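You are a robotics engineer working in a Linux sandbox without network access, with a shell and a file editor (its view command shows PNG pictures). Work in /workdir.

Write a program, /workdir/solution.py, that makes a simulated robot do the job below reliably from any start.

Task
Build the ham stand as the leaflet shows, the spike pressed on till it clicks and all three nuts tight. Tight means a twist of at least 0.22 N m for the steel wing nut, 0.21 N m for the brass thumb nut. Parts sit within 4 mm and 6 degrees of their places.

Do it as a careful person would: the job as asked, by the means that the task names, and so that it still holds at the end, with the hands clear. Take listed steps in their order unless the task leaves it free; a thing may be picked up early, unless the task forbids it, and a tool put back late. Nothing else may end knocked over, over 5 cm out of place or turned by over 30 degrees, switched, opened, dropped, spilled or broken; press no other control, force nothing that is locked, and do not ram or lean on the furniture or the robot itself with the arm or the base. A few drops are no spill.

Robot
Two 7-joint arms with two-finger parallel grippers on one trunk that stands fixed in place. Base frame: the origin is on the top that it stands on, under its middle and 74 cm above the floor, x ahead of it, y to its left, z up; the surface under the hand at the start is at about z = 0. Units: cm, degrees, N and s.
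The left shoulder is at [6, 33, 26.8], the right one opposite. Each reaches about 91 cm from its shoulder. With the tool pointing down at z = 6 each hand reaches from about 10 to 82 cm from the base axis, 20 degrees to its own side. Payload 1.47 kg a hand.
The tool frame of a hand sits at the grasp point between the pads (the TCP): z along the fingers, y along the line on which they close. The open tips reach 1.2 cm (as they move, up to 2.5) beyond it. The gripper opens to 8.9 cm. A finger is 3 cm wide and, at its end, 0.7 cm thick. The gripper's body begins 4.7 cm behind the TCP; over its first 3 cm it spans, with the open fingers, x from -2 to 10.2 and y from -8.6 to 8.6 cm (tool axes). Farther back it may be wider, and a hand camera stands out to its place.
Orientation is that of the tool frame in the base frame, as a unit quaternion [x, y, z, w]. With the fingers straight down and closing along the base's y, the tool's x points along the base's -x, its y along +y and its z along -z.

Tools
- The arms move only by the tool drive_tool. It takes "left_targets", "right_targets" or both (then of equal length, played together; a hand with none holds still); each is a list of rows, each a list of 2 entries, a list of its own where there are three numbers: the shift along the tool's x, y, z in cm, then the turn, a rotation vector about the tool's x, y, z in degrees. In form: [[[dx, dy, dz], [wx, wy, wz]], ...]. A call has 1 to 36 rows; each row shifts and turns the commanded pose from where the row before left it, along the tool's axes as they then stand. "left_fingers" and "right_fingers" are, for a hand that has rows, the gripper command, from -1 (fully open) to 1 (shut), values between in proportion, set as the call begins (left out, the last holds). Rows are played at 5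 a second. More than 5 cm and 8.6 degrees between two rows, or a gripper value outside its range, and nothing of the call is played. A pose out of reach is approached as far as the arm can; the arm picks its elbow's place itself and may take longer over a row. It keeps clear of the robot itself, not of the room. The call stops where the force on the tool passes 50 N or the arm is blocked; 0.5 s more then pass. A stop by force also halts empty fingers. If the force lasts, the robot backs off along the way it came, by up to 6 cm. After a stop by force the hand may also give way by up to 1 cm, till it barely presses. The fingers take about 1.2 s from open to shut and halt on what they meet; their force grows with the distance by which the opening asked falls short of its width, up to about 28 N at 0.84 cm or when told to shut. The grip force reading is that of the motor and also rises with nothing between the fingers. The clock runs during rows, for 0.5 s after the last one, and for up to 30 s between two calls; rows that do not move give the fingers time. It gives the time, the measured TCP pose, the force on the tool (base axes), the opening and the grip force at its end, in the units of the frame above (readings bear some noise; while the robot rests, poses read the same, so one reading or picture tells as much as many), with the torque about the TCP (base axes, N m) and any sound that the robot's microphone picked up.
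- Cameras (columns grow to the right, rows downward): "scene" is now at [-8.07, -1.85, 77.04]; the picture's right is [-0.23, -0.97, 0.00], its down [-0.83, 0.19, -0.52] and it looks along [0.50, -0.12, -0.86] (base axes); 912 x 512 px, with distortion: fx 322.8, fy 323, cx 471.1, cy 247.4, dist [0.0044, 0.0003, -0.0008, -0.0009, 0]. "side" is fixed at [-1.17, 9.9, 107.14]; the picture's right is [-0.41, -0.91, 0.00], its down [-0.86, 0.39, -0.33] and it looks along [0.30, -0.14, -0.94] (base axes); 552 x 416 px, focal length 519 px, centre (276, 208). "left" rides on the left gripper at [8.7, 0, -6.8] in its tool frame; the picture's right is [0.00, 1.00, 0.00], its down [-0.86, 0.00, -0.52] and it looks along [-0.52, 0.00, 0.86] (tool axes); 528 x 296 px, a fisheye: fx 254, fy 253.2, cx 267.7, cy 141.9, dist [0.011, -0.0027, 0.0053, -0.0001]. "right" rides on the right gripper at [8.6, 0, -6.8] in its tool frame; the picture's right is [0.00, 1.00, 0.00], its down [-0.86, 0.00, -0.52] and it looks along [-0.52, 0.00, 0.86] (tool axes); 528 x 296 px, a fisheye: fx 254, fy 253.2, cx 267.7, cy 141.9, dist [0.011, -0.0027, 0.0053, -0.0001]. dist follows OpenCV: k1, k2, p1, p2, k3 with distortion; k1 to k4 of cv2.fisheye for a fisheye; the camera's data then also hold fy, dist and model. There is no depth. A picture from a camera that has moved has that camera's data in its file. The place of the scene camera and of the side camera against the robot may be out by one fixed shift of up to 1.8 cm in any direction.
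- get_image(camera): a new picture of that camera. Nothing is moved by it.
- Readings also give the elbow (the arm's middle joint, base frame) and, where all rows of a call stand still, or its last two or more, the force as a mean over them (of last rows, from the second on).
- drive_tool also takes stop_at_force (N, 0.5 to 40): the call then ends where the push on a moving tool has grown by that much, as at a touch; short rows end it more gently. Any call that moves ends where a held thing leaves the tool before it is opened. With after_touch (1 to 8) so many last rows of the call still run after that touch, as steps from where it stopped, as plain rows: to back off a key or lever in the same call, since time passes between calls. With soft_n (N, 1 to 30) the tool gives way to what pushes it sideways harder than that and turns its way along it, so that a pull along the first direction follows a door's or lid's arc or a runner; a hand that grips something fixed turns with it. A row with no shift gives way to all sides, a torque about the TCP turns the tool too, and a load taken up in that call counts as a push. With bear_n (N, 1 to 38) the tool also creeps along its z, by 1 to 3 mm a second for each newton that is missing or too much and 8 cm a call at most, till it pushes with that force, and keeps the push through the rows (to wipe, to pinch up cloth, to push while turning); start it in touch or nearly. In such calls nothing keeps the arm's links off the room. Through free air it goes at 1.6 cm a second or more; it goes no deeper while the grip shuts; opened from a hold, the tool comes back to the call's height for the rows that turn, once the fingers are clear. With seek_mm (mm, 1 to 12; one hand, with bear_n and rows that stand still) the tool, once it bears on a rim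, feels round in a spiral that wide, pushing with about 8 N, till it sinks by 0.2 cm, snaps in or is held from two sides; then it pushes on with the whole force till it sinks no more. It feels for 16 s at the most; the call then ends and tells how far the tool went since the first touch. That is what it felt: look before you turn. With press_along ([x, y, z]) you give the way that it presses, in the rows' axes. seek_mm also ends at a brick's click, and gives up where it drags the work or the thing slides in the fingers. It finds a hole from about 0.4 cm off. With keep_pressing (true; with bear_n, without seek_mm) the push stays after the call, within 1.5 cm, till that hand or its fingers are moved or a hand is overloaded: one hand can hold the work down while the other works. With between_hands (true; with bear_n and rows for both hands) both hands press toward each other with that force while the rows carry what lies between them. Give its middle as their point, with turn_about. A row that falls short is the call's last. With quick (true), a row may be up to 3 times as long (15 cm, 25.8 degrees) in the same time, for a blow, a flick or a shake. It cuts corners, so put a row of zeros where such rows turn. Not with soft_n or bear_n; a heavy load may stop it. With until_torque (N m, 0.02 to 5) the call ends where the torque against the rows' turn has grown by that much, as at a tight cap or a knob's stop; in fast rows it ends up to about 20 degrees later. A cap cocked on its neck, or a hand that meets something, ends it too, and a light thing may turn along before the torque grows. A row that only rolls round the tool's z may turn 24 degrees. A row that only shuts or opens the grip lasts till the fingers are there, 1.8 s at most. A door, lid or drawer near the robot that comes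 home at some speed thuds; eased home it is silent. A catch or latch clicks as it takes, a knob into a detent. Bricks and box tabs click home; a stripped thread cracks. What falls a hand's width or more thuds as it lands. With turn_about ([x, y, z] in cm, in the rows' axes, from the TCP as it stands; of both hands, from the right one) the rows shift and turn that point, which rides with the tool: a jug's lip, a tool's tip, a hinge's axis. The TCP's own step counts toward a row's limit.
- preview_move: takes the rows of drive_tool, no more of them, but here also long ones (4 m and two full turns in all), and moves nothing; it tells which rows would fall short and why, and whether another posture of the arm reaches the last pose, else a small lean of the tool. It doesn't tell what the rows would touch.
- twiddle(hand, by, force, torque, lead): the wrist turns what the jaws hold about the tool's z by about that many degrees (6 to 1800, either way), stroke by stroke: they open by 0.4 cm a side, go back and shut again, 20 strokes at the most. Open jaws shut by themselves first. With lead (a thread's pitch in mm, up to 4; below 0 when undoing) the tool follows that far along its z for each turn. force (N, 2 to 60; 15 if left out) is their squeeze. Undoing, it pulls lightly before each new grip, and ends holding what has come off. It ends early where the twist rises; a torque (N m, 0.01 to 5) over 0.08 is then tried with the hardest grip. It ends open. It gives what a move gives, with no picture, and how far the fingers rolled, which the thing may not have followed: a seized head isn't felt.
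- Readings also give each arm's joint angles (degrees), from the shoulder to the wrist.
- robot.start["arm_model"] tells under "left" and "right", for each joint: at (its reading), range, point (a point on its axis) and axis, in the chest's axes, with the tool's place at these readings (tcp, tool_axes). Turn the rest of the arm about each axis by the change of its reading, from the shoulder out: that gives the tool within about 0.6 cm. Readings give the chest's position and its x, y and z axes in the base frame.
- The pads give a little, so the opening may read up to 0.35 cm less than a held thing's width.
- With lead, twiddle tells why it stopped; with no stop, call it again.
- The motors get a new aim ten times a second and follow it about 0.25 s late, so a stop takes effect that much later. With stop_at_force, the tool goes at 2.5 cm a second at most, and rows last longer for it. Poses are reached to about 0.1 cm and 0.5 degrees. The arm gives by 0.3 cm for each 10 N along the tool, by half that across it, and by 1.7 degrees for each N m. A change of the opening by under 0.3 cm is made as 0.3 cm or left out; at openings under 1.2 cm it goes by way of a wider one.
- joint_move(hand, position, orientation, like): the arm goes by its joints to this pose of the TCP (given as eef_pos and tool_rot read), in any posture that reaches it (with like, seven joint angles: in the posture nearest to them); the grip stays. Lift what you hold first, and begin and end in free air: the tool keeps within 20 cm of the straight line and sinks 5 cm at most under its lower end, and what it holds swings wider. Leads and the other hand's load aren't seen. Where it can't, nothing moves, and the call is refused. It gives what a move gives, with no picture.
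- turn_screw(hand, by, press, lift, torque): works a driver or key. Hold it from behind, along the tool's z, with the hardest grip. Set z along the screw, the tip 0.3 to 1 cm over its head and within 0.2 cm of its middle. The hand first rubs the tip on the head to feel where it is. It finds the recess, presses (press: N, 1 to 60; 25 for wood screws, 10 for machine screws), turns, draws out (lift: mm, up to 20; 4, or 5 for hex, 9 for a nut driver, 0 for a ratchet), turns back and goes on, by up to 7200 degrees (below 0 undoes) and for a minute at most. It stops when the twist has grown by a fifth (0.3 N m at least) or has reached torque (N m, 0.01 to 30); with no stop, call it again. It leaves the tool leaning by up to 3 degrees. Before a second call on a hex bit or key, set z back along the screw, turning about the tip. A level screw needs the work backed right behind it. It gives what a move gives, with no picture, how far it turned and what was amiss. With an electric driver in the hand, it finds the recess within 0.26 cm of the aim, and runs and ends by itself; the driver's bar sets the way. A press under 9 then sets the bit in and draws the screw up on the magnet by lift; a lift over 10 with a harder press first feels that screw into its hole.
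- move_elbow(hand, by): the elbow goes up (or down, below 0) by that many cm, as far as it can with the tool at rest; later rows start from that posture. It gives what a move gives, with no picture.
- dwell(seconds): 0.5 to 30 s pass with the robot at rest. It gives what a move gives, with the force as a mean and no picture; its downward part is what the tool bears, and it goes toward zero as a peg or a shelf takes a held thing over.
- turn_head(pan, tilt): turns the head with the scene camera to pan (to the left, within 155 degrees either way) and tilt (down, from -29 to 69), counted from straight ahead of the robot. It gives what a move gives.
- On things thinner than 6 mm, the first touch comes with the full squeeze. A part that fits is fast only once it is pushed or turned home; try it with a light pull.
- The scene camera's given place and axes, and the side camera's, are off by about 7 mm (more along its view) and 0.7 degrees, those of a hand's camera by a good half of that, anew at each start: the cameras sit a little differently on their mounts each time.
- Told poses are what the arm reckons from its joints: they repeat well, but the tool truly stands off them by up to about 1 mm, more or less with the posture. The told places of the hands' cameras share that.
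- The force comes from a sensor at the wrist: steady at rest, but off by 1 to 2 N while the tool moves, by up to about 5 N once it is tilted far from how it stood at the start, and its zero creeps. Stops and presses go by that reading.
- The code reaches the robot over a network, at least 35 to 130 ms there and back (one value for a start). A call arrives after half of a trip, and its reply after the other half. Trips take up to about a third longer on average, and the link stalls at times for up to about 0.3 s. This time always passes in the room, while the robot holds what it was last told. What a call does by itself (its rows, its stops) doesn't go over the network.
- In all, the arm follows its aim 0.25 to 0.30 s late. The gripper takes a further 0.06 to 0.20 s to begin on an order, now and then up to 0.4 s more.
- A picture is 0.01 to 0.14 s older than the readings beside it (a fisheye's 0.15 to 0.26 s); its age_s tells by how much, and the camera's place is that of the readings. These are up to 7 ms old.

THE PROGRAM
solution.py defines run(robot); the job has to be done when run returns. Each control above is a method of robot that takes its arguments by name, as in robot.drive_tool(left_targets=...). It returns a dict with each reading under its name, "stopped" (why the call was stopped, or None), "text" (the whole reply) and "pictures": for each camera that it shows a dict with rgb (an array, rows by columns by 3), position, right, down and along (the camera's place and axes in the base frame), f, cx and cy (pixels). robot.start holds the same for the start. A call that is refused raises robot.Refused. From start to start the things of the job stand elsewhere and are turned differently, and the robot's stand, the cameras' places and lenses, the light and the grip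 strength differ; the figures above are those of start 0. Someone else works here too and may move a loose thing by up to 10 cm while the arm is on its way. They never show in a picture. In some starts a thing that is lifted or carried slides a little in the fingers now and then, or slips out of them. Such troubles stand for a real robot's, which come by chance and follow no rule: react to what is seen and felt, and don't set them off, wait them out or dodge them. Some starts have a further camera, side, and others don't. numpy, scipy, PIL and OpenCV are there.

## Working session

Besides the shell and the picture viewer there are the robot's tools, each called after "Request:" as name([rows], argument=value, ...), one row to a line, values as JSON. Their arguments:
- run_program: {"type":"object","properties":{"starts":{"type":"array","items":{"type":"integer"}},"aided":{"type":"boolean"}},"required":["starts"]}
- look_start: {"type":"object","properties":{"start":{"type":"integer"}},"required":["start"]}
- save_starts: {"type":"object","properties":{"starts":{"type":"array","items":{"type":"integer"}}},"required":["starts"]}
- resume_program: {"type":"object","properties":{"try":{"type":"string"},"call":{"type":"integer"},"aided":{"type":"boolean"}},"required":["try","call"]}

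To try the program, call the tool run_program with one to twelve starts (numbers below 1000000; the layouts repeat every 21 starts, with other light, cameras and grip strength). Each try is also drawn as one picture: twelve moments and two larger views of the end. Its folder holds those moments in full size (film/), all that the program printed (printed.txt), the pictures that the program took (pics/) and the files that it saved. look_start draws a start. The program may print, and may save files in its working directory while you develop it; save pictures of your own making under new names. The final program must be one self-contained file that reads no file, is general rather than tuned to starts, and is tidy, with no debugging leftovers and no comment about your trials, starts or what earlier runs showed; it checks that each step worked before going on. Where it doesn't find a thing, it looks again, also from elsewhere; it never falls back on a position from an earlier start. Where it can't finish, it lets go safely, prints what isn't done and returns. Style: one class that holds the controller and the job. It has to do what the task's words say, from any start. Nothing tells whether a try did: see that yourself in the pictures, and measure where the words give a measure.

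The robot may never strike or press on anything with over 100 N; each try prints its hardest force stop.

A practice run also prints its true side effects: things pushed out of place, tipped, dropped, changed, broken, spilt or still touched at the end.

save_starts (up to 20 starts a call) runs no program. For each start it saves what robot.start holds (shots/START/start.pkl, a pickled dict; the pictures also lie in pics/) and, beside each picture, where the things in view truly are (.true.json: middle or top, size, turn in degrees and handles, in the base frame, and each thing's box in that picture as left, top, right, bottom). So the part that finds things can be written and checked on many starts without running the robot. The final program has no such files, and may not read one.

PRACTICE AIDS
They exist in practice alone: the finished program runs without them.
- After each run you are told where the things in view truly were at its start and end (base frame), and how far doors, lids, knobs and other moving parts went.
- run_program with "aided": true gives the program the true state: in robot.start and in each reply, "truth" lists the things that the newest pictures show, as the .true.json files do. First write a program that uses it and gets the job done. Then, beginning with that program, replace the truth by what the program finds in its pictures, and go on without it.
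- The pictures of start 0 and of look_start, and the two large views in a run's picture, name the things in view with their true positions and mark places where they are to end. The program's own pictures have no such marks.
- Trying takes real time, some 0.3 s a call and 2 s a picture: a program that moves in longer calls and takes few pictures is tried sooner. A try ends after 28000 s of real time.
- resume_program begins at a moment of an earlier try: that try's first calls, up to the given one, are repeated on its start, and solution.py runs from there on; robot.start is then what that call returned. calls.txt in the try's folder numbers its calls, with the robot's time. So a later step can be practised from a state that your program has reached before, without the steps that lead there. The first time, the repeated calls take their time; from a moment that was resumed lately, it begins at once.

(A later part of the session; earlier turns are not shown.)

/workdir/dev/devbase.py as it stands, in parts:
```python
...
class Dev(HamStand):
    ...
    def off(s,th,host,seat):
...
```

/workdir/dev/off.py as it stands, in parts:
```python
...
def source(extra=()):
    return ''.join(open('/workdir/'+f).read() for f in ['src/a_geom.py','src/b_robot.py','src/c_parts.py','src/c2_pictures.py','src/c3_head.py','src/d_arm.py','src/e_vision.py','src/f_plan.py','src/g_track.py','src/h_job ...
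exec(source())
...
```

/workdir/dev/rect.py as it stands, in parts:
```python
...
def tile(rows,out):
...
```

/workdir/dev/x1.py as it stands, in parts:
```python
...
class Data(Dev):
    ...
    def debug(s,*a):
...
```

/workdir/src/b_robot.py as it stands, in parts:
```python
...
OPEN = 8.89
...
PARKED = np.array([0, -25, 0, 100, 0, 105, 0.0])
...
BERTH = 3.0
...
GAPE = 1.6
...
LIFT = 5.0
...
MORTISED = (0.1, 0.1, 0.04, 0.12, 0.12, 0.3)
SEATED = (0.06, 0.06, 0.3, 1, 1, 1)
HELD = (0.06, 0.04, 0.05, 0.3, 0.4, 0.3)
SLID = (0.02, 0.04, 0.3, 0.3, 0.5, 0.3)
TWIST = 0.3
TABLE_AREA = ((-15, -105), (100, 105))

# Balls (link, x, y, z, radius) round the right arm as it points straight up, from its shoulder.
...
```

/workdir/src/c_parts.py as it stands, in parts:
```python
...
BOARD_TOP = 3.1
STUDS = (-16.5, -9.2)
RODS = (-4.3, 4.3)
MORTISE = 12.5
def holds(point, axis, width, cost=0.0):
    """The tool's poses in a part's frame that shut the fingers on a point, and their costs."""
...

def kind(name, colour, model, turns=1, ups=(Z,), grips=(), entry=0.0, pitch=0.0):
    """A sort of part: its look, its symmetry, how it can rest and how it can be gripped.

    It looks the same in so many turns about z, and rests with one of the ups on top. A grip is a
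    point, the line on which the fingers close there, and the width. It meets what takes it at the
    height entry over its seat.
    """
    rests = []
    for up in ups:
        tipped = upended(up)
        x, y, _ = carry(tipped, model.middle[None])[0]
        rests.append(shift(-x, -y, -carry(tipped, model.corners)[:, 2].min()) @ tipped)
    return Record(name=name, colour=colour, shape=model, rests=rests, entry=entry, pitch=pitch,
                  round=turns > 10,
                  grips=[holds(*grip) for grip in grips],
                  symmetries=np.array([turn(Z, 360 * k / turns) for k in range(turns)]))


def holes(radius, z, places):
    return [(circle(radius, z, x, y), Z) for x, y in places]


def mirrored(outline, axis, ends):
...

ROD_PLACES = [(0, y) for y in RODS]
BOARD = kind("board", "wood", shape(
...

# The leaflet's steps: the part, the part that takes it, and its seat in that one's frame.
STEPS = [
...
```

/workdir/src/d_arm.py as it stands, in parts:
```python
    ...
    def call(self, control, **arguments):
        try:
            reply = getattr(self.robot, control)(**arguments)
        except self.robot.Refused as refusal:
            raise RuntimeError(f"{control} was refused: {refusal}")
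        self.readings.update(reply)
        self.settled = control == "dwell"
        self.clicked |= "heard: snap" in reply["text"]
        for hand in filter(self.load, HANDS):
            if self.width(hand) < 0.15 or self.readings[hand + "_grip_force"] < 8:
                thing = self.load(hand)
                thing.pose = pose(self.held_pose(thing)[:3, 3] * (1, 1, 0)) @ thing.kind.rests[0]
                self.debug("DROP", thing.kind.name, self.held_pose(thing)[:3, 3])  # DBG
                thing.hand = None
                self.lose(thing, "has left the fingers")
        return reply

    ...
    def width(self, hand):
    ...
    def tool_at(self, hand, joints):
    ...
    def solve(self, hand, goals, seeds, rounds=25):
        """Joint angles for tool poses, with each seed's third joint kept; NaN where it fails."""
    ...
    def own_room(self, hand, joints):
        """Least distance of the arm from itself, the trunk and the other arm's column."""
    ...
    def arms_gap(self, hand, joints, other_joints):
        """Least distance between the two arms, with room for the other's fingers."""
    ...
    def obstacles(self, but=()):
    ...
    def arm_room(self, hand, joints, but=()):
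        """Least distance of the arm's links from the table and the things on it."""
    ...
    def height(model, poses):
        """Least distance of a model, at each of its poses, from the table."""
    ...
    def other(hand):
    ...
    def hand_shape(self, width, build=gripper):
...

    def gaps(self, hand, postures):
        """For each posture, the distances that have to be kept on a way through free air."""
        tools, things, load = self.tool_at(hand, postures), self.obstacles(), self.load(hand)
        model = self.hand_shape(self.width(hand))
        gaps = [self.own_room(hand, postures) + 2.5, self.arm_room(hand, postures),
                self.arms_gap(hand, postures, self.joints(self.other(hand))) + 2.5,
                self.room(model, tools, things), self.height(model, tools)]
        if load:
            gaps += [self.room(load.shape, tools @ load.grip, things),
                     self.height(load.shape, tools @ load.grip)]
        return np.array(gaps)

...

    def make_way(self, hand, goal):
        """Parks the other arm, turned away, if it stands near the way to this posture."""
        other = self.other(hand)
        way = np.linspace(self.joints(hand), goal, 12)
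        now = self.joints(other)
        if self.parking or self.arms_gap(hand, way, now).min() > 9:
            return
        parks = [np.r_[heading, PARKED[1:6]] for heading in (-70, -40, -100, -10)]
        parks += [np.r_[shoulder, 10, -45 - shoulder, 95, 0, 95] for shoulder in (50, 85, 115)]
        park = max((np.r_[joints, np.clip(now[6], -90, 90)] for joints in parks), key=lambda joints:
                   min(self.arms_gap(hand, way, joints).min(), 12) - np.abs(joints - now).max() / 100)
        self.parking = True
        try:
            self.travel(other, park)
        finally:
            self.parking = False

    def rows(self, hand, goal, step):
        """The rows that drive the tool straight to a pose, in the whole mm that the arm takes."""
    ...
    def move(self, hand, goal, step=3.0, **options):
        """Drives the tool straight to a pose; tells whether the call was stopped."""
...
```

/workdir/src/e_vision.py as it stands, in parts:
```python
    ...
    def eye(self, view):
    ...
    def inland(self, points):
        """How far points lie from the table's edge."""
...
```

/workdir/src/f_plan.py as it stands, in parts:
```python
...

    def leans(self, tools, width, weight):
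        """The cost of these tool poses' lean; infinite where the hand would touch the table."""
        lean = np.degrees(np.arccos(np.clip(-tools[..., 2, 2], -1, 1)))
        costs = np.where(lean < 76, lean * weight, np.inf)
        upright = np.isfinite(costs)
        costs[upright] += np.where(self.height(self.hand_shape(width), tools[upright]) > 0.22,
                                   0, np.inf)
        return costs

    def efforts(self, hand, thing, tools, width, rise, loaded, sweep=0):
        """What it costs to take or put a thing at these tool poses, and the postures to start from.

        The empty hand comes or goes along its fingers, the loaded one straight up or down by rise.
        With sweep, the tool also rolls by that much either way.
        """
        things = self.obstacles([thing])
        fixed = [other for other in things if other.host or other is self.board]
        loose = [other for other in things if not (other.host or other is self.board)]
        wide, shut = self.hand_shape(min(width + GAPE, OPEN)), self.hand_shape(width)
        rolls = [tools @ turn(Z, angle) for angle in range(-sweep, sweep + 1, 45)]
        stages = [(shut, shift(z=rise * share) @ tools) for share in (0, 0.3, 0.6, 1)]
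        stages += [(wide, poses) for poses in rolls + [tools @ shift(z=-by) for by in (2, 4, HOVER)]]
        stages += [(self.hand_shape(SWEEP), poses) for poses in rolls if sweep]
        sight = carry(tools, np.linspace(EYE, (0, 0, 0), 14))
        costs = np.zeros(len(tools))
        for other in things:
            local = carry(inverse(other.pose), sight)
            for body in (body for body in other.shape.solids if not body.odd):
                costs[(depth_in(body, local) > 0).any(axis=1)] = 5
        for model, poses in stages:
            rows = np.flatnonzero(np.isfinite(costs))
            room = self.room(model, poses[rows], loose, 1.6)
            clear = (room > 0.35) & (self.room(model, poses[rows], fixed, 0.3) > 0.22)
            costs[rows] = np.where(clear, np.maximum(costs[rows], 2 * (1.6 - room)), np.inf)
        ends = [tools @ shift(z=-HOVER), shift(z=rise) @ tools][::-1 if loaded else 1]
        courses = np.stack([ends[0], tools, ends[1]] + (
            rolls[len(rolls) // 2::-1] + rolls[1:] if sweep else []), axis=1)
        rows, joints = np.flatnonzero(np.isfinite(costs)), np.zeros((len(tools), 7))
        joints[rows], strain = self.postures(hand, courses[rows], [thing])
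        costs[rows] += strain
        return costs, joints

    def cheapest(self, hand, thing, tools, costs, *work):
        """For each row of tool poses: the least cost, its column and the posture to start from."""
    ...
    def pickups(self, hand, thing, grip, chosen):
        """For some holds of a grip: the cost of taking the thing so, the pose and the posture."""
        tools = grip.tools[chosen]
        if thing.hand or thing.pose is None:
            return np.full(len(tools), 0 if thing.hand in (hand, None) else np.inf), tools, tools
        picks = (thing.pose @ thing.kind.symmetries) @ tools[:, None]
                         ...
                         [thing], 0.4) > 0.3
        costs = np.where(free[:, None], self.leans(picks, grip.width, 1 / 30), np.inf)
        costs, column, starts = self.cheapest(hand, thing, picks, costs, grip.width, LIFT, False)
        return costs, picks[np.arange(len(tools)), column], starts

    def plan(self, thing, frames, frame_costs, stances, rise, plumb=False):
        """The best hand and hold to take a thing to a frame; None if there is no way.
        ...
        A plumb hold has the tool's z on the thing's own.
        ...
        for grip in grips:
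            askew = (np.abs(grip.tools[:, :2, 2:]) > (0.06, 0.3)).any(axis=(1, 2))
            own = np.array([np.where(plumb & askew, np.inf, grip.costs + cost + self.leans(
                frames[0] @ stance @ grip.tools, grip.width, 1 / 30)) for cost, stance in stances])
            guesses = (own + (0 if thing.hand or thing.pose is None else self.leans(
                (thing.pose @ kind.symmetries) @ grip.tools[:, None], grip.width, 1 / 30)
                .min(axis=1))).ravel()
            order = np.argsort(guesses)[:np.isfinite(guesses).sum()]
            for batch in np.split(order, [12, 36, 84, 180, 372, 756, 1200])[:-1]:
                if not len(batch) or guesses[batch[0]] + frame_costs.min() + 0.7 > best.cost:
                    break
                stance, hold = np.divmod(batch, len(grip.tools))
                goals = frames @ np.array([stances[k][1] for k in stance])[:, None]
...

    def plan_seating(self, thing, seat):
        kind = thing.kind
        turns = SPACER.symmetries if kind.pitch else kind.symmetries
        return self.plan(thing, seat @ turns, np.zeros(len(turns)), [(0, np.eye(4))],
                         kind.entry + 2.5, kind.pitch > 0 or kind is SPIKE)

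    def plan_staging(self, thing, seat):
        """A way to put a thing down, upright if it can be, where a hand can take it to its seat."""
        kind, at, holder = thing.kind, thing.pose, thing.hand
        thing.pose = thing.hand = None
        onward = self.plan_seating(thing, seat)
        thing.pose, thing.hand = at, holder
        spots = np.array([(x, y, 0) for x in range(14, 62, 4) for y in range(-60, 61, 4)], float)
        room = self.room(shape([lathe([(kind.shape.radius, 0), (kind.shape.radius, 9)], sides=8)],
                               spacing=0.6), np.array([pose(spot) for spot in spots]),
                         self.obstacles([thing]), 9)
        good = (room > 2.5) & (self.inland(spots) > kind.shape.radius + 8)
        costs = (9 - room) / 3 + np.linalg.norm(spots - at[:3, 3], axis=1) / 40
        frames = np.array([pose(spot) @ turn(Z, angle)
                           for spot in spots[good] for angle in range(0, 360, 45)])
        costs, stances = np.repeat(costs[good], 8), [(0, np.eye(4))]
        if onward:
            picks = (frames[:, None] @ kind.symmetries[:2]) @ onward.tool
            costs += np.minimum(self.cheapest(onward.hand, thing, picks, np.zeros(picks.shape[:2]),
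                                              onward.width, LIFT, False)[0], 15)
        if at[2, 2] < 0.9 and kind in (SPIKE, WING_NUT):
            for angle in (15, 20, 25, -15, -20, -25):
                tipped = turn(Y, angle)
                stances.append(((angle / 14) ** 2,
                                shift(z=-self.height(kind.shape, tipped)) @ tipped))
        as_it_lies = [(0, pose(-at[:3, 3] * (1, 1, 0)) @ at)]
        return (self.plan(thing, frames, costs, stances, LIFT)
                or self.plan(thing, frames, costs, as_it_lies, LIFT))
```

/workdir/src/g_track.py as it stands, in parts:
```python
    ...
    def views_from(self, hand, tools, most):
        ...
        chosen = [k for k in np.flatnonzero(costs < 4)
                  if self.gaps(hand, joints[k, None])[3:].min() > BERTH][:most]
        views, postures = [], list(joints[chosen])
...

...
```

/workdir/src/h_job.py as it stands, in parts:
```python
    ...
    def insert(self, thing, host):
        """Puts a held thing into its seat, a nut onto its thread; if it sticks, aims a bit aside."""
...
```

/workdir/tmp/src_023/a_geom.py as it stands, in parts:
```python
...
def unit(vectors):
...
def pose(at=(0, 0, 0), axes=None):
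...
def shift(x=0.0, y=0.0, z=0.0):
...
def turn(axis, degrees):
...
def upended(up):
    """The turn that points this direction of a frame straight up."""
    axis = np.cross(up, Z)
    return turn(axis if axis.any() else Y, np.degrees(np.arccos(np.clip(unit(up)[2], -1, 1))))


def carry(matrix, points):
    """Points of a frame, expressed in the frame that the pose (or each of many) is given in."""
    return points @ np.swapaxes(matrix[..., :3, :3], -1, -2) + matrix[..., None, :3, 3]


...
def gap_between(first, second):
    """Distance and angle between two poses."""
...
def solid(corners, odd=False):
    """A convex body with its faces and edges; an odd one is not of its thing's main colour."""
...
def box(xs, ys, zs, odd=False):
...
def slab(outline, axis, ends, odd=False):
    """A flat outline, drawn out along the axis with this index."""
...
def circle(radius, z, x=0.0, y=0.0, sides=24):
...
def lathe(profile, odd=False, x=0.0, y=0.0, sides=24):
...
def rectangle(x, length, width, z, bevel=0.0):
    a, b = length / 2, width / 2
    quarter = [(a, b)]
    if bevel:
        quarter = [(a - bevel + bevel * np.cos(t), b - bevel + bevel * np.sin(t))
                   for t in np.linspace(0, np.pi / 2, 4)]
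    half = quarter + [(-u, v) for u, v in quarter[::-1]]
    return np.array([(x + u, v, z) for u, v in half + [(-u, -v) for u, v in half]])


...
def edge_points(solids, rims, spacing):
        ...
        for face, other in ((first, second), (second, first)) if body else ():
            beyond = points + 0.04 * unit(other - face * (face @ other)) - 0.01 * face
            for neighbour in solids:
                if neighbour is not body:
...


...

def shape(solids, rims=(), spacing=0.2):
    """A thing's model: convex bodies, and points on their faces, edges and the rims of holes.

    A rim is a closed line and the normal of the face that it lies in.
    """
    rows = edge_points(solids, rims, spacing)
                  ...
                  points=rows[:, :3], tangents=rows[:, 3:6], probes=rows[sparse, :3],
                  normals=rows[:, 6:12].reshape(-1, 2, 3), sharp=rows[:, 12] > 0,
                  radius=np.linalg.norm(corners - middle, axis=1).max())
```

```bash
cd /workdir; cp -r src tmp/src_025; python3 - <<'EOF'
import re
def sub(f,a,b,n=1):
    s=open(f).read(); assert a in s,(f,a); open(f,'w').write(s.replace(a,b,n))
# ---------- geometry
f='src/a_geom.py'
sub(f,'''    axis = np.cross(up, Z)
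    return turn(axis if axis.any() else Y, np.degrees(np.arccos(np.clip(unit(up)[2], -1, 1))))
''','''    axis = np.cross(up, Z)
    return turn(axis if axis.any() else Y, tilt(unit(up)))


def tilt(directions):
    """The angle between each unit vector and straight up."""
    return np.degrees(np.arccos(np.clip(directions[..., 2], -1, 1)))
''')
sub(f,'''    quarter = [(a, b)]
    if bevel:
        quarter = [(a - bevel + bevel * np.cos(t), b - bevel + bevel * np.sin(t))
                   for t in np.linspace(0, np.pi / 2, 4)]
''','''    quarter = [(a - bevel + bevel * np.cos(t), b - bevel + bevel * np.sin(t))
               for t in np.linspace(0, np.pi / 2, 5 if bevel else 1)]
''')
sub(f,"- 0.01 * face\n","- 0.02 * face\n")
sub(f,'''def shape(solids, rims=(), spacing=0.2):
    """A thing's model: convex bodies, and points on their faces, edges and the rims of holes.

    A rim is a closed line and the normal of the face that it lies in.
    """''','''def shape(solids, rims=(), spacing=0.2, blunt=False):
    """A thing's model: convex bodies, and points on their faces, edges and the rims of holes.

    A rim is a closed line and the normal of the face that it lies in. Blunt edges show only where
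    they hide something.
    """''')
sub(f,"sharp=rows[:, 12] > 0,","sharp=rows[:, 12] > blunt,")
# ---------- constants
f='src/b_robot.py'
sub(f,"SEATED = (0.06, 0.06, 0.3, 1, 1, 1)","SEATED = (0.1, 0.1, 0.2, 1, 1.5, 1)")
sub(f,"TWIST = 0.3\n","TWIST = 0.3\nRETRIES = ((0, 0), (0, 0), (0.16, 0), (-0.16, 0), (0, 0.13), (0, -0.13), (0.32, 0), (-0.32, 0))\n")
# ---------- parts
s=open('src/c_parts.py').read()
a=s.index('def kind(name'); b=s.index('def holes(')
s=s[:a]+'''def toppled(model, weight, ups):
    """For each direction of a model that is let go pointing up: the one that ends up on top."""
    arms = model.corners - weight
    for step in np.geomspace(0.08, 0.0005, 300):
        lowest = arms[(ups @ arms.T).argmin(axis=1)]
        ups = unit(ups + step * unit(lowest - ups * (lowest * ups).sum(axis=1, keepdims=True)))
    return ups


def on_table(model, turned):
    """The pose with this turn in which a model touches the table, its middle over the origin."""
    turned = pose(axes=turned[:3, :3])
    x, y, _ = carry(turned, model.middle[None])[0]
    return shift(-x, -y, -carry(turned, model.corners)[:, 2].min()) @ turned


def stances(model, weight):
    """Ways to let a part go on the table: the tilt in which it comes to rest, a cost, the pose."""
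    found = []
    for axis in (X, Y):
        poses = [on_table(model, turn(axis, angle)) for angle in range(0, 360, 5)]
        ups = np.array([at[2, :3] for at in poses])
        rests = toppled(model, weight, ups)
        tipping = np.degrees(np.arccos(np.clip((ups * rests).sum(axis=1), -1, 1)))
        falls = [(rest - up) @ (model.corners - weight).T for up, rest in zip(ups, rests)]
        for k, at in enumerate(poses):
            near = rests[(k + np.array([-2, 2])) % len(poses)]
            if tipping[k] < 1 or (near @ rests[k]).min() > 0.9:
                found.append((tilt(rests[k]), tipping[k] / 8, at))
    return found


def kind(name, colour, model, weight=None, turns=1, ups=(Z,), grips=(), entry=0.0, pitch=0.0):
    """A sort of part: its look, its centre of weight, its symmetry, and how it can be gripped.

    It looks the same in so many turns about z, and is laid out with the first of the ups on top.
    A grip is a point, the line on which the fingers close there, the width, and a cost. It meets
    what takes it at the height entry over its seat.
    """
    return Record(name=name, colour=colour, shape=model, weight=weight, round=turns > 10,
                  rests=[on_table(model, upended(up)) for up in ups], entry=entry, pitch=pitch,
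                  grips=[holds(*grip) for grip in grips],
                  stances=stances(model, weight) if grips else [],
                  symmetries=np.array([turn(Z, 360 * k / turns) for k in range(turns)]))


'''+s[b:]
open('src/c_parts.py','w').write(s)
EOF
grep -n "rectangle(" src/*.py | cut -c1-120
```

```text
src/a_geom.py:106:def rectangle(x, length, width, z, bevel=0.0):
src/c_parts.py:83:    [(rectangle(x, length, width, BOARD_TOP), Z) for x, length, width in (
src/c_parts.py:105:    [solid([rectangle(0, 8.7, 5.3, 0, 0.8), rectangle(0, 8.88, 5.5, 3.38, 0.8)])],
src/c_parts.py:106:    [(rectangle(0, 8.32, 4.95, 3.38, 0.5), Z)]),
```

```bash
cd /workdir; python3 - <<'EOF'
def sub(f,a,b,n=1):
    s=open(f).read(); assert a in s,(f,a); open(f,'w').write(s.replace(a,b,n))
f='src/c_parts.py'
sub(f,"        falls = [(rest - up) @ (model.corners - weight).T for up, rest in zip(ups, rests)]\n","")
s=open(f).read()
a=s.index('ROD_PLACES = '); b=s.index("# The leaflet's steps")
s=s[:a]+'''def tub(foot, rim, inside, floor):
    """The floor and the four walls between two rounded rectangles and a plain one inside."""
    walls = [solid([*np.roll(foot, -2 - 5 * k, axis=0)[:6], *np.roll(rim, -2 - 5 * k, axis=0)[:6],
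                    *np.roll(inside, -k, axis=0)[:2]]) for k in range(4)]
    return walls + [solid([foot, foot + floor * Z])]


ROD_PLACES = [(0, y) for y in RODS]
BOARD = kind("board", "wood", shape(
    [box(xs, (-7.5, 7.5), (0.32, BOARD_TOP)) for xs in ((-21, -5.75), (3.35, 21))]
    + [box((-5.75, 3.35), ys, (0.32, top))
       for ys, top in (((-7.5, -2.85), BOARD_TOP), ((-2.85, 2.85), 1.1), ((2.85, 7.5), BOARD_TOP))]
    + [box((-18, 18), (-5, 5), (0, 0.32), True)]
    + [lathe([(0.37, BOARD_TOP), (0.37, 4.2), (0.3, 4.4)], True, x, sides=12) for x in STUDS],
    [(rectangle(x, length, width, BOARD_TOP), Z) for x, length, width in (
        (MORTISE, 2.88, 6.88), (MORTISE - 4.24, 4.06, 1.66), (MORTISE + 4.24, 4.06, 1.66))], 0.3))
LEAFLET = kind("leaflet", "pale", shape(
    [slab([(-9.65, 0.1), (5.35, 26.5), (5.55, 26.4), (-9.4, 0)], 0, (-21, 21)),
     box((-21, 21), (-9.65, 9.65), (0, 0.2)),
     slab([(-9.4, 0), (3.0, 22.0), (9.65, 0)], 0, (-0.2, 0.2), True)], spacing=0.6))
CRADLE = kind("cradle", "black", shape(
    [box((-5.64, 5.64), (-2.19, 2.19), (0, 0.38))]
    + mirrored([(1.8, 0.37), (5.8, 4.58), (6.19, 4.2), (2.19, 0.0)], 0, (-5.64, -0.68)),
    holes(0.465, 0.38, [(-3.15, 0), (4.15, 0)])), (-1.9, 0, 1.5), entry=1.3,
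    grips=[((-3.16, side * 4.1, 2.4), X, 4.96) for side in (1, -1)] + [((2, 0, 0.19), Y, 4.38, 3)])
SPIKE = kind("spike", "steel", shape(
    [lathe([(0.8, 0), (0.8, 1.45), (0.14, 3.2)])], [(circle(0.41, 0), -Z)]), (0, 0, 1.22),
    turns=12, ups=(X, Z, (0.94, 0, -0.35)), entry=0.9,
    grips=[((0, 0, 0.95), Y, 1.6), ((0, 0, 1.6), Z, 3.2, 3)]
    + [((0, -side * 0.33, 1.6), (0, side, 1.73), 3.24, 5) for side in (1, -1)])
THUMB_NUT = kind("brass thumb nut", "brass", shape(
    [lathe([(1.61, 0.6), (1.61, 1.8)], sides=10), lathe([(0.88, 0), (0.88, 0.6)])],
    holes(0.4, 1.8, [(0, 0)])), (0, 0, 1.08), turns=10, ups=(Z, -Z, Y), entry=0.9, pitch=0.125,
    grips=[((0, 0, 1.3), Y, 3.06), ((0, 0, 0.8), Y, 3.06, 1)])
CUP = kind("drip cup", "red", shape(
    tub(rectangle(0, 8.7, 5.3, 0, 0.8), rectangle(0, 8.88, 5.5, 3.38, 0.8),
        rectangle(0, 8.32, 4.95, 3.38), 0.28), blunt=True), (0, 0, 1.22),
    turns=2, ups=(Z, -Z, Y), entry=2.0,
    grips=[((0, 0, 2.9), Y, 5.5), ((0, 0, 1.2), Y, 5.4, 2), ((2.5, 0, 1.7), Y, 5.45, 3),
           ((0, 2.2, 1.69), Z, 3.38, 3)])
UPRIGHT = kind("upright", "wood", shape(
    [box((-1.4, 1.4), (-3.4, 3.4), (0, 1.8)),
     slab([(-4.15, 1.8), (4.15, 1.8), (5.6, 16.7), (-5.6, 16.7)], 0, (-1.39, 1.39))]
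    + [lathe(profile, True, y=y, sides=12) for y in RODS for profile in (
        [(0.36, 16.7), (0.36, 22.45)], [(0.4, 22.45), (0.4, 24.1), (0.28, 24.3)])], spacing=0.3),
    (0, 0, 10.4), turns=2, ups=(Z, X), entry=1.8,
    grips=[((0, 0, 15.7), X, 2.8), ((0, 3.7, 11.5), X, 2.8, 4)])
BRACE = kind("brace", "brown", shape(
    [slab([(-1.98, 1.5), (-1.76, 0), (1.76, 0), (1.98, 1.5)], 1, (-0.78, 0.78)),
     slab([(-2.79, 1.5), (-2.72, 9.1), (-1.6, 9.1), (2.77, 2.9), (2.57, 1.5)], 1,
          (-0.78, 0.78))]), (-0.52, 0, 3.85), ups=(Z, Y, -Y), entry=1.5,
    grips=[((-0.5, 0, 5.4), Y, 1.6), ((1.3, 0, 3.6), Y, 1.6), ((-1.2, 0, 3.2), Y, 1.6, 2),
           ((0, 0, 2.9), X, 5.56, 3)])
SADDLE = kind("saddle", "brown", shape(
    [box((-1.69, 1.69), (-5.78, 5.78), (0, 1.19))]
    + mirrored([(0.35, 1.19), (3.0, 1.19), (3.0, 2.98), (2.5, 2.98)], 0, (-1.69, 1.69)),
    holes(0.47, 1.19, ROD_PLACES)), (0, 0, 0.97), turns=2, ups=(Z, X, -Z), entry=7.6,
    grips=[((0, 0, 0.9), X, 3.4), ((0, 0, 2.5), Y, 6.0, 4)])
SPACER = kind("spacer", "steel", shape(
    [lathe([(0.9, 0), (0.9, 4.4)])], holes(0.425, 4.4, [(0, 0)]) + [(circle(0.425, 0), -Z)]),
    (0, 0, 2.2), turns=12, ups=(Z, X), entry=6.4,
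    grips=[((0, 0, 3.3), Y, 1.8), ((0, 0, 2.2), Z, 4.4, 5)])
BAR = kind("clamp bar", "steel", shape(
    [box((-1.41, 1.41), (-5.8, 5.8), (0.73, 1.5)), box((-1.1, 1.1), (-2.7, 2.7), (0, 0.73), True)],
    holes(0.455, 1.5, ROD_PLACES)), (0, 0, 1.08), turns=2, ups=(Z, -Z), entry=2.0,
    grips=[((0, 0, 1.1), X, 2.8), ((0, 0, 0.6), X, 2.8, 4), ((0.6, 0, 0.75), Z, 1.5, 4)])
WING_NUT = kind("wing nut", "steel", shape(
    [lathe([(0.86, 0), (0.86, 1.31)])]
    + mirrored([(0.7, 0.31), (1.52, 0.65), (2.09, 1.53), (1.89, 2.39), (1.27, 2.26), (0.7, 1.31)],
               0, (-0.2, 0.2)),
    holes(0.42, 1.31, [(0, 0)]) + [(circle(0.43, 0), -Z)], 0.15), (0, 0, 0.89),
    turns=2, ups=(X, Z), entry=1.2, pitch=0.125,
    grips=[((0, 0, 0.9), X, 1.72), ((0, 0, 1.53), Y, 4.18)]
    + [((0, side * 0.4, 1.3), (0, side, 1), 3.64, 4) for side in (1, -1)])

'''+s[b:]
open(f,'w').write(s)

# ---------- arm
f='src/d_arm.py'
s=open(f).read()
a=s.index('    def gaps(self'); b=s.index('    def make_way(')
s=s[:a]+'''    def gaps(self, hand, postures, berth=BERTH):
        """For each posture, by how much it keeps the distances that a way through free air needs."""
        tools, things, load = self.tool_at(hand, postures), self.obstacles(), self.load(hand)
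        model = self.hand_shape(self.width(hand))
        gaps = [self.own_room(hand, postures) - 0.5,
                self.arms_gap(hand, postures, self.joints(self.other(hand))) - 0.5,
                self.arm_room(hand, postures) - berth]
        for model, poses in [(model, tools)] + ([(load.shape, tools @ load.grip)] if load else []):
            gaps += [self.room(model, poses, things) - berth, self.height(model, poses) - berth]
        return np.array(gaps)

    def way_is_clear(self, hand, start, end, berth):
        """Near its ends, the way between two postures may be as tight as the ends themselves."""
        way = np.linspace(start, end, int(np.abs(end - start).max() / 2) + 3)
        gaps = self.gaps(hand, way, berth)
        ease = np.clip(1.3 - np.abs(way - way[[0, -1], None]).max(axis=2) / 12, 0, 1)
        allowance = np.clip(0.3 - gaps[:, [0, -1], None], 0, None) * ease
        return (gaps + allowance.max(axis=1)).min() > 0

    def raised(self, hand, joints, berth):
        """Postures with the tool drawn back or lifted and, higher up, also made upright."""
        tool = self.tool_at(hand, joints)[0]
        upright = pose(tool[:3, 3]) @ upended(-tool[:3, 2]) @ pose(axes=tool[:3, :3])
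        inward = unit((self.arms[hand].shoulder - tool[:3, 3]) * (1, 1, 0))
        goals = [goal for by in (5, 10, 16) for goal in (shift(z=by) @ tool, tool @ shift(z=-by))]
        goals += [pose(back * inward + Z * max(level - tool[2, 3], 0)) @ start
                  for start in (tool, upright) for level in (24, 38, 52) for back in (0, 12, -10)]
        solved = self.solve(hand, np.array(goals), np.tile(joints, (len(goals), 1)))
        low, high = self.arms[hand].limits
        good = ((solved > low + 3) & (solved < high - 3) & (np.abs(solved - joints) < 100))
        solved = np.vstack([joints, np.unique(solved[good.all(axis=1)].round(1), axis=0)])
        gaps = self.gaps(hand, solved, berth)
        return solved[(gaps > np.minimum(gaps[:, :1] - 0.2, 0)).all(axis=0)]

    def route(self, hand, goal, berth):
        """The shortest clear chain of postures to the goal, by way of raised ones if need be."""
        start = self.joints(hand)
        high = [np.r_[joints[0] + joints[2], PARKED[1:6], joints[6]] for joints in (start, goal)]
        stops = np.vstack([self.raised(hand, start, berth), high,
                           self.raised(hand, goal, berth)[::-1]])
        changes = np.abs(stops[:, None] - stops)
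        costs = changes.max(axis=2) + 0.2 * changes.sum(axis=2) + 40
        cleared = set()
        for _ in range(90):
            _, before = dijkstra(costs, indices=0, return_predecessors=True)
            chain = [len(stops) - 1]
            while chain[0] > 0:
                chain.insert(0, before[chain[0]])
            if chain[0] < 0:
                break
            for leg in set(zip(chain, chain[1:])) - cleared:
                if not self.way_is_clear(hand, *stops[list(leg)], berth):
                    costs[leg] = costs[leg[::-1]] = np.inf
                    break
                cleared.add(leg)
            else:
                return list(stops[chain[1:]])
        return []

    def travel(self, hand, goal):
        """Takes the arm to a posture by its joints, the other arm giving way."""
        self.make_way(hand, goal)
        route = (self.route(hand, goal, BERTH) or self.route(hand, goal, BERTH / 2)
                 or self.route(hand, goal, BERTH / 4))
        if not route:
            self.debug("NOROUTE", hand, goal.tolist())  # DBG
            raise RuntimeError(f"no clear way for the {hand} arm")
        for end in route:
            start = self.joints(hand)
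            change = np.abs(end - start)
            legs = int(max(change[:6].max() / 70, change[6] / 170)) + (change.max() > 0.5)
            for joints in np.linspace(start, end, legs + 1)[1:]:
                self.swing(hand, joints)

    def swing(self, hand, joints):
        """Moves the joints; where the arm is too close to itself for that, the tool leads it off."""
        tool, start = self.tool_at(hand, joints)[0], self.joints(hand)
        try:
            stopped = self.call("joint_move", hand=hand, position=tool[:3, 3].tolist(),
                                orientation=Rotation.from_matrix(tool[:3, :3]).as_quat().tolist(),
                                like=joints.tolist())["stopped"]
        except self.robot.Refused:
            share = min(1, 20 / np.abs(joints - start).max())
            self.move(hand, self.tool_at(hand, start + share * (joints - start))[0], 1.0,
                      stop_at_force=10)
            stopped = "it found no way" if gap_between(self.tool(hand), tool)[0] > 0.5 else None
        if stopped:
            raise RuntimeError(f"the {hand} arm was stopped: {stopped}")

'''+s[b:]
open(f,'w').write(s)
sub(f,'''        try:
            reply = getattr(self.robot, control)(**arguments)
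        except self.robot.Refused as refusal:
            raise RuntimeError(f"{control} was refused: {refusal}")
''','''        reply = getattr(self.robot, control)(**arguments)
''')
sub('src/g_track.py',"[3:].min() > BERTH][:most]","[3:].min() > 0][:most]")

# ---------- plan
f='src/f_plan.py'
sub(f,'''        lean = np.degrees(np.arccos(np.clip(-tools[..., 2, 2], -1, 1)))
        costs = np.where(lean < 76, lean * weight, np.inf)
        upright = np.isfinite(costs)
        costs[upright] += np.where(self.height(self.hand_shape(width), tools[upright]) > 0.22,
                                   0, np.inf)
        return costs
''','''        lean = tilt(-tools[..., :3, 2])
        good = lean < 76
        for opening in (width, min(width + GAPE, OPEN)):
            good[good] = self.height(self.hand_shape(opening), tools[good]) > 0.22
        return np.where(good, lean / 30, np.inf)
''')
s=open(f).read().replace("width, weight)","width)").replace(", 1 / 30)",")"); open(f,'w').write(s)
sub(f,"comes or goes along its fingers, the loaded one straight up or down by rise.","comes or goes along its fingers, the loaded one by way of the offset rise.")
sub(f,"shift(z=rise * share) @ tools","pose(rise * share) @ tools")
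sub(f,"shift(z=rise) @ tools]","pose(rise) @ tools]")
sub(f,"grip.width, LIFT, False)","grip.width, LIFT * Z, False)")
s=open(f).read()
a=s.index('            askew = '); b=s.index('            order = np.argsort(guesses)')
s=s[:a]+'''            askew = (np.abs(grip.tools[:, :2, 2:]) > (0.06, 0.3)).any(axis=(1, 2))
            taking = np.where(plumb & askew, np.inf, 0)
            if thing.pose is not None and not thing.hand:
                taking += self.leans((thing.pose @ kind.symmetries) @ grip.tools[:, None],
                                     grip.width).min(axis=1)
            able, own = np.isfinite(taking), np.full((len(stances), len(taking)), np.inf)
            for row, (cost, stance) in zip(own, stances):
                row[able] = cost + grip.costs[able] + self.leans(
                    frames[0] @ stance @ grip.tools[able], grip.width)
            guesses = (own + taking).ravel()
'''+s[b:]
a=s.index('    def plan_seating(')
s=s[:a]+'''    def plan_seating(self, thing, seat):
        """A way to put a thing into its seat; some come in from aside, to see or pass the upright."""
        kind = thing.kind
        turns = SPACER.symmetries if kind.pitch else kind.symmetries
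        rise = seat[:3, :3] @ (3 * (kind in (BRACE, SADDLE, BAR)), 0, kind.entry + 2.5)
        return self.plan(thing, seat @ turns, np.zeros(len(turns)), [(0, np.eye(4))], rise,
                         kind.pitch > 0 or kind is SPIKE)

    def free_spots(self, thing):
        """Places where there is room for a thing on the table, and their costs."""
        radius = min(thing.shape.radius, 8 + 5 * (thing.pose[2, 2] < 0.9))
        spots = np.array([(x, y, 0) for x in range(14, 62, 4) for y in range(-60, 61, 4)], float)
        room = self.room(shape([lathe([(radius, 0), (radius, 9)], sides=8)], spacing=0.6),
                         np.array([pose(spot) for spot in spots]), self.obstacles([thing]), 9)
        good = (room > 2.5) & (self.inland(spots) > radius + 8)
        costs = (9 - room) / 3 + np.linalg.norm(spots - thing.pose[:3, 3], axis=1) / 40
        return spots[good], costs[good]

    def plan_staging(self, thing, seat):
        """A way to put a thing down upright, or nearer to that, for a hand to take it to its seat."""
        kind, at, holder = thing.kind, thing.pose, thing.hand
        spots, costs = self.free_spots(thing)
        thing.pose = thing.hand = None
        onward = self.plan_seating(thing, seat)
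        thing.pose, thing.hand = at, holder
        frames = np.array([pose(spot) @ turn(Z, angle)
                           for spot in spots for angle in range(0, 360, 45)])
        costs = final = np.repeat(costs, 8)
        if onward:
            picks = (frames[:, None] @ kind.symmetries[:2]) @ onward.tool
            final = costs + np.minimum(self.cheapest(
                onward.hand, thing, picks, np.zeros(picks.shape[:2]), onward.width, LIFT * Z,
                False)[0], 15)
        lying = tilt(at[:3, 2])
        upright = [stance[1:] for stance in kind.stances
                   if stance[0] < 5 and (lying > 25 or stance[1] < 0.1)]
        better = [stance[1:] for stance in kind.stances if 5 < stance[0] < lying - 25]
        return (self.plan(thing, frames, final, upright, LIFT * Z)
                or better and self.plan(thing, frames, costs, better, LIFT * Z)
                or self.plan(thing, frames, costs, [(0, on_table(kind.shape, at))], LIFT * Z))
'''
open(f,'w').write(s)
EOF
cd dev; time python3 -c "
from off import *
for k in (CRADLE,SPIKE,THUMB_NUT,CUP,UPRIGHT,BRACE,SADDLE,SPACER,BAR,WING_NUT):
    d={}
    for t,c,p in k.stances: d.setdefault(int(round(t/5)*5),[]).append(c*8)
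    print(k.name,len(k.shape.points),{t:(len(c),int(max(c))) for t,c in sorted(d.items())})
print(len(BOARD.shape.points))
"
```

```text
cradle 704 {0: (66, 99), 90: (8, 25), 145: (12, 56), 180: (34, 55)}
spike 480 {0: (18, 19), 90: (52, 45), 110: (50, 59)}
brass thumb nut 280 {0: (50, 60), 90: (18, 15), 180: (44, 55)}
drip cup 910 {0: (46, 59), 90: (26, 26), 180: (38, 50)}
upright 1106 {0: (4, 5), 85: (50, 65), 90: (60, 74), 180: (4, 5)}
brace 316 {0: (7, 20), 90: (78, 64), 125: (31, 80)}
saddle 488 {0: (46, 69), 60: (2, 0), 90: (23, 35), 180: (43, 79)}
spacer 624 {0: (10, 9), 90: (92, 55), 180: (10, 9)}
clamp bar 444 {0: (44, 74), 65: (6, 6), 75: (2, 2), 90: (10, 8), 175: (2, 44), 180: (50, 75)}
wing nut 408 {0: (60, 115), 90: (22, 34), 120: (14, 38), 180: (18, 40)}
1520
real	0m2.437s
user	0m2.482s
sys	0m0.072s
```

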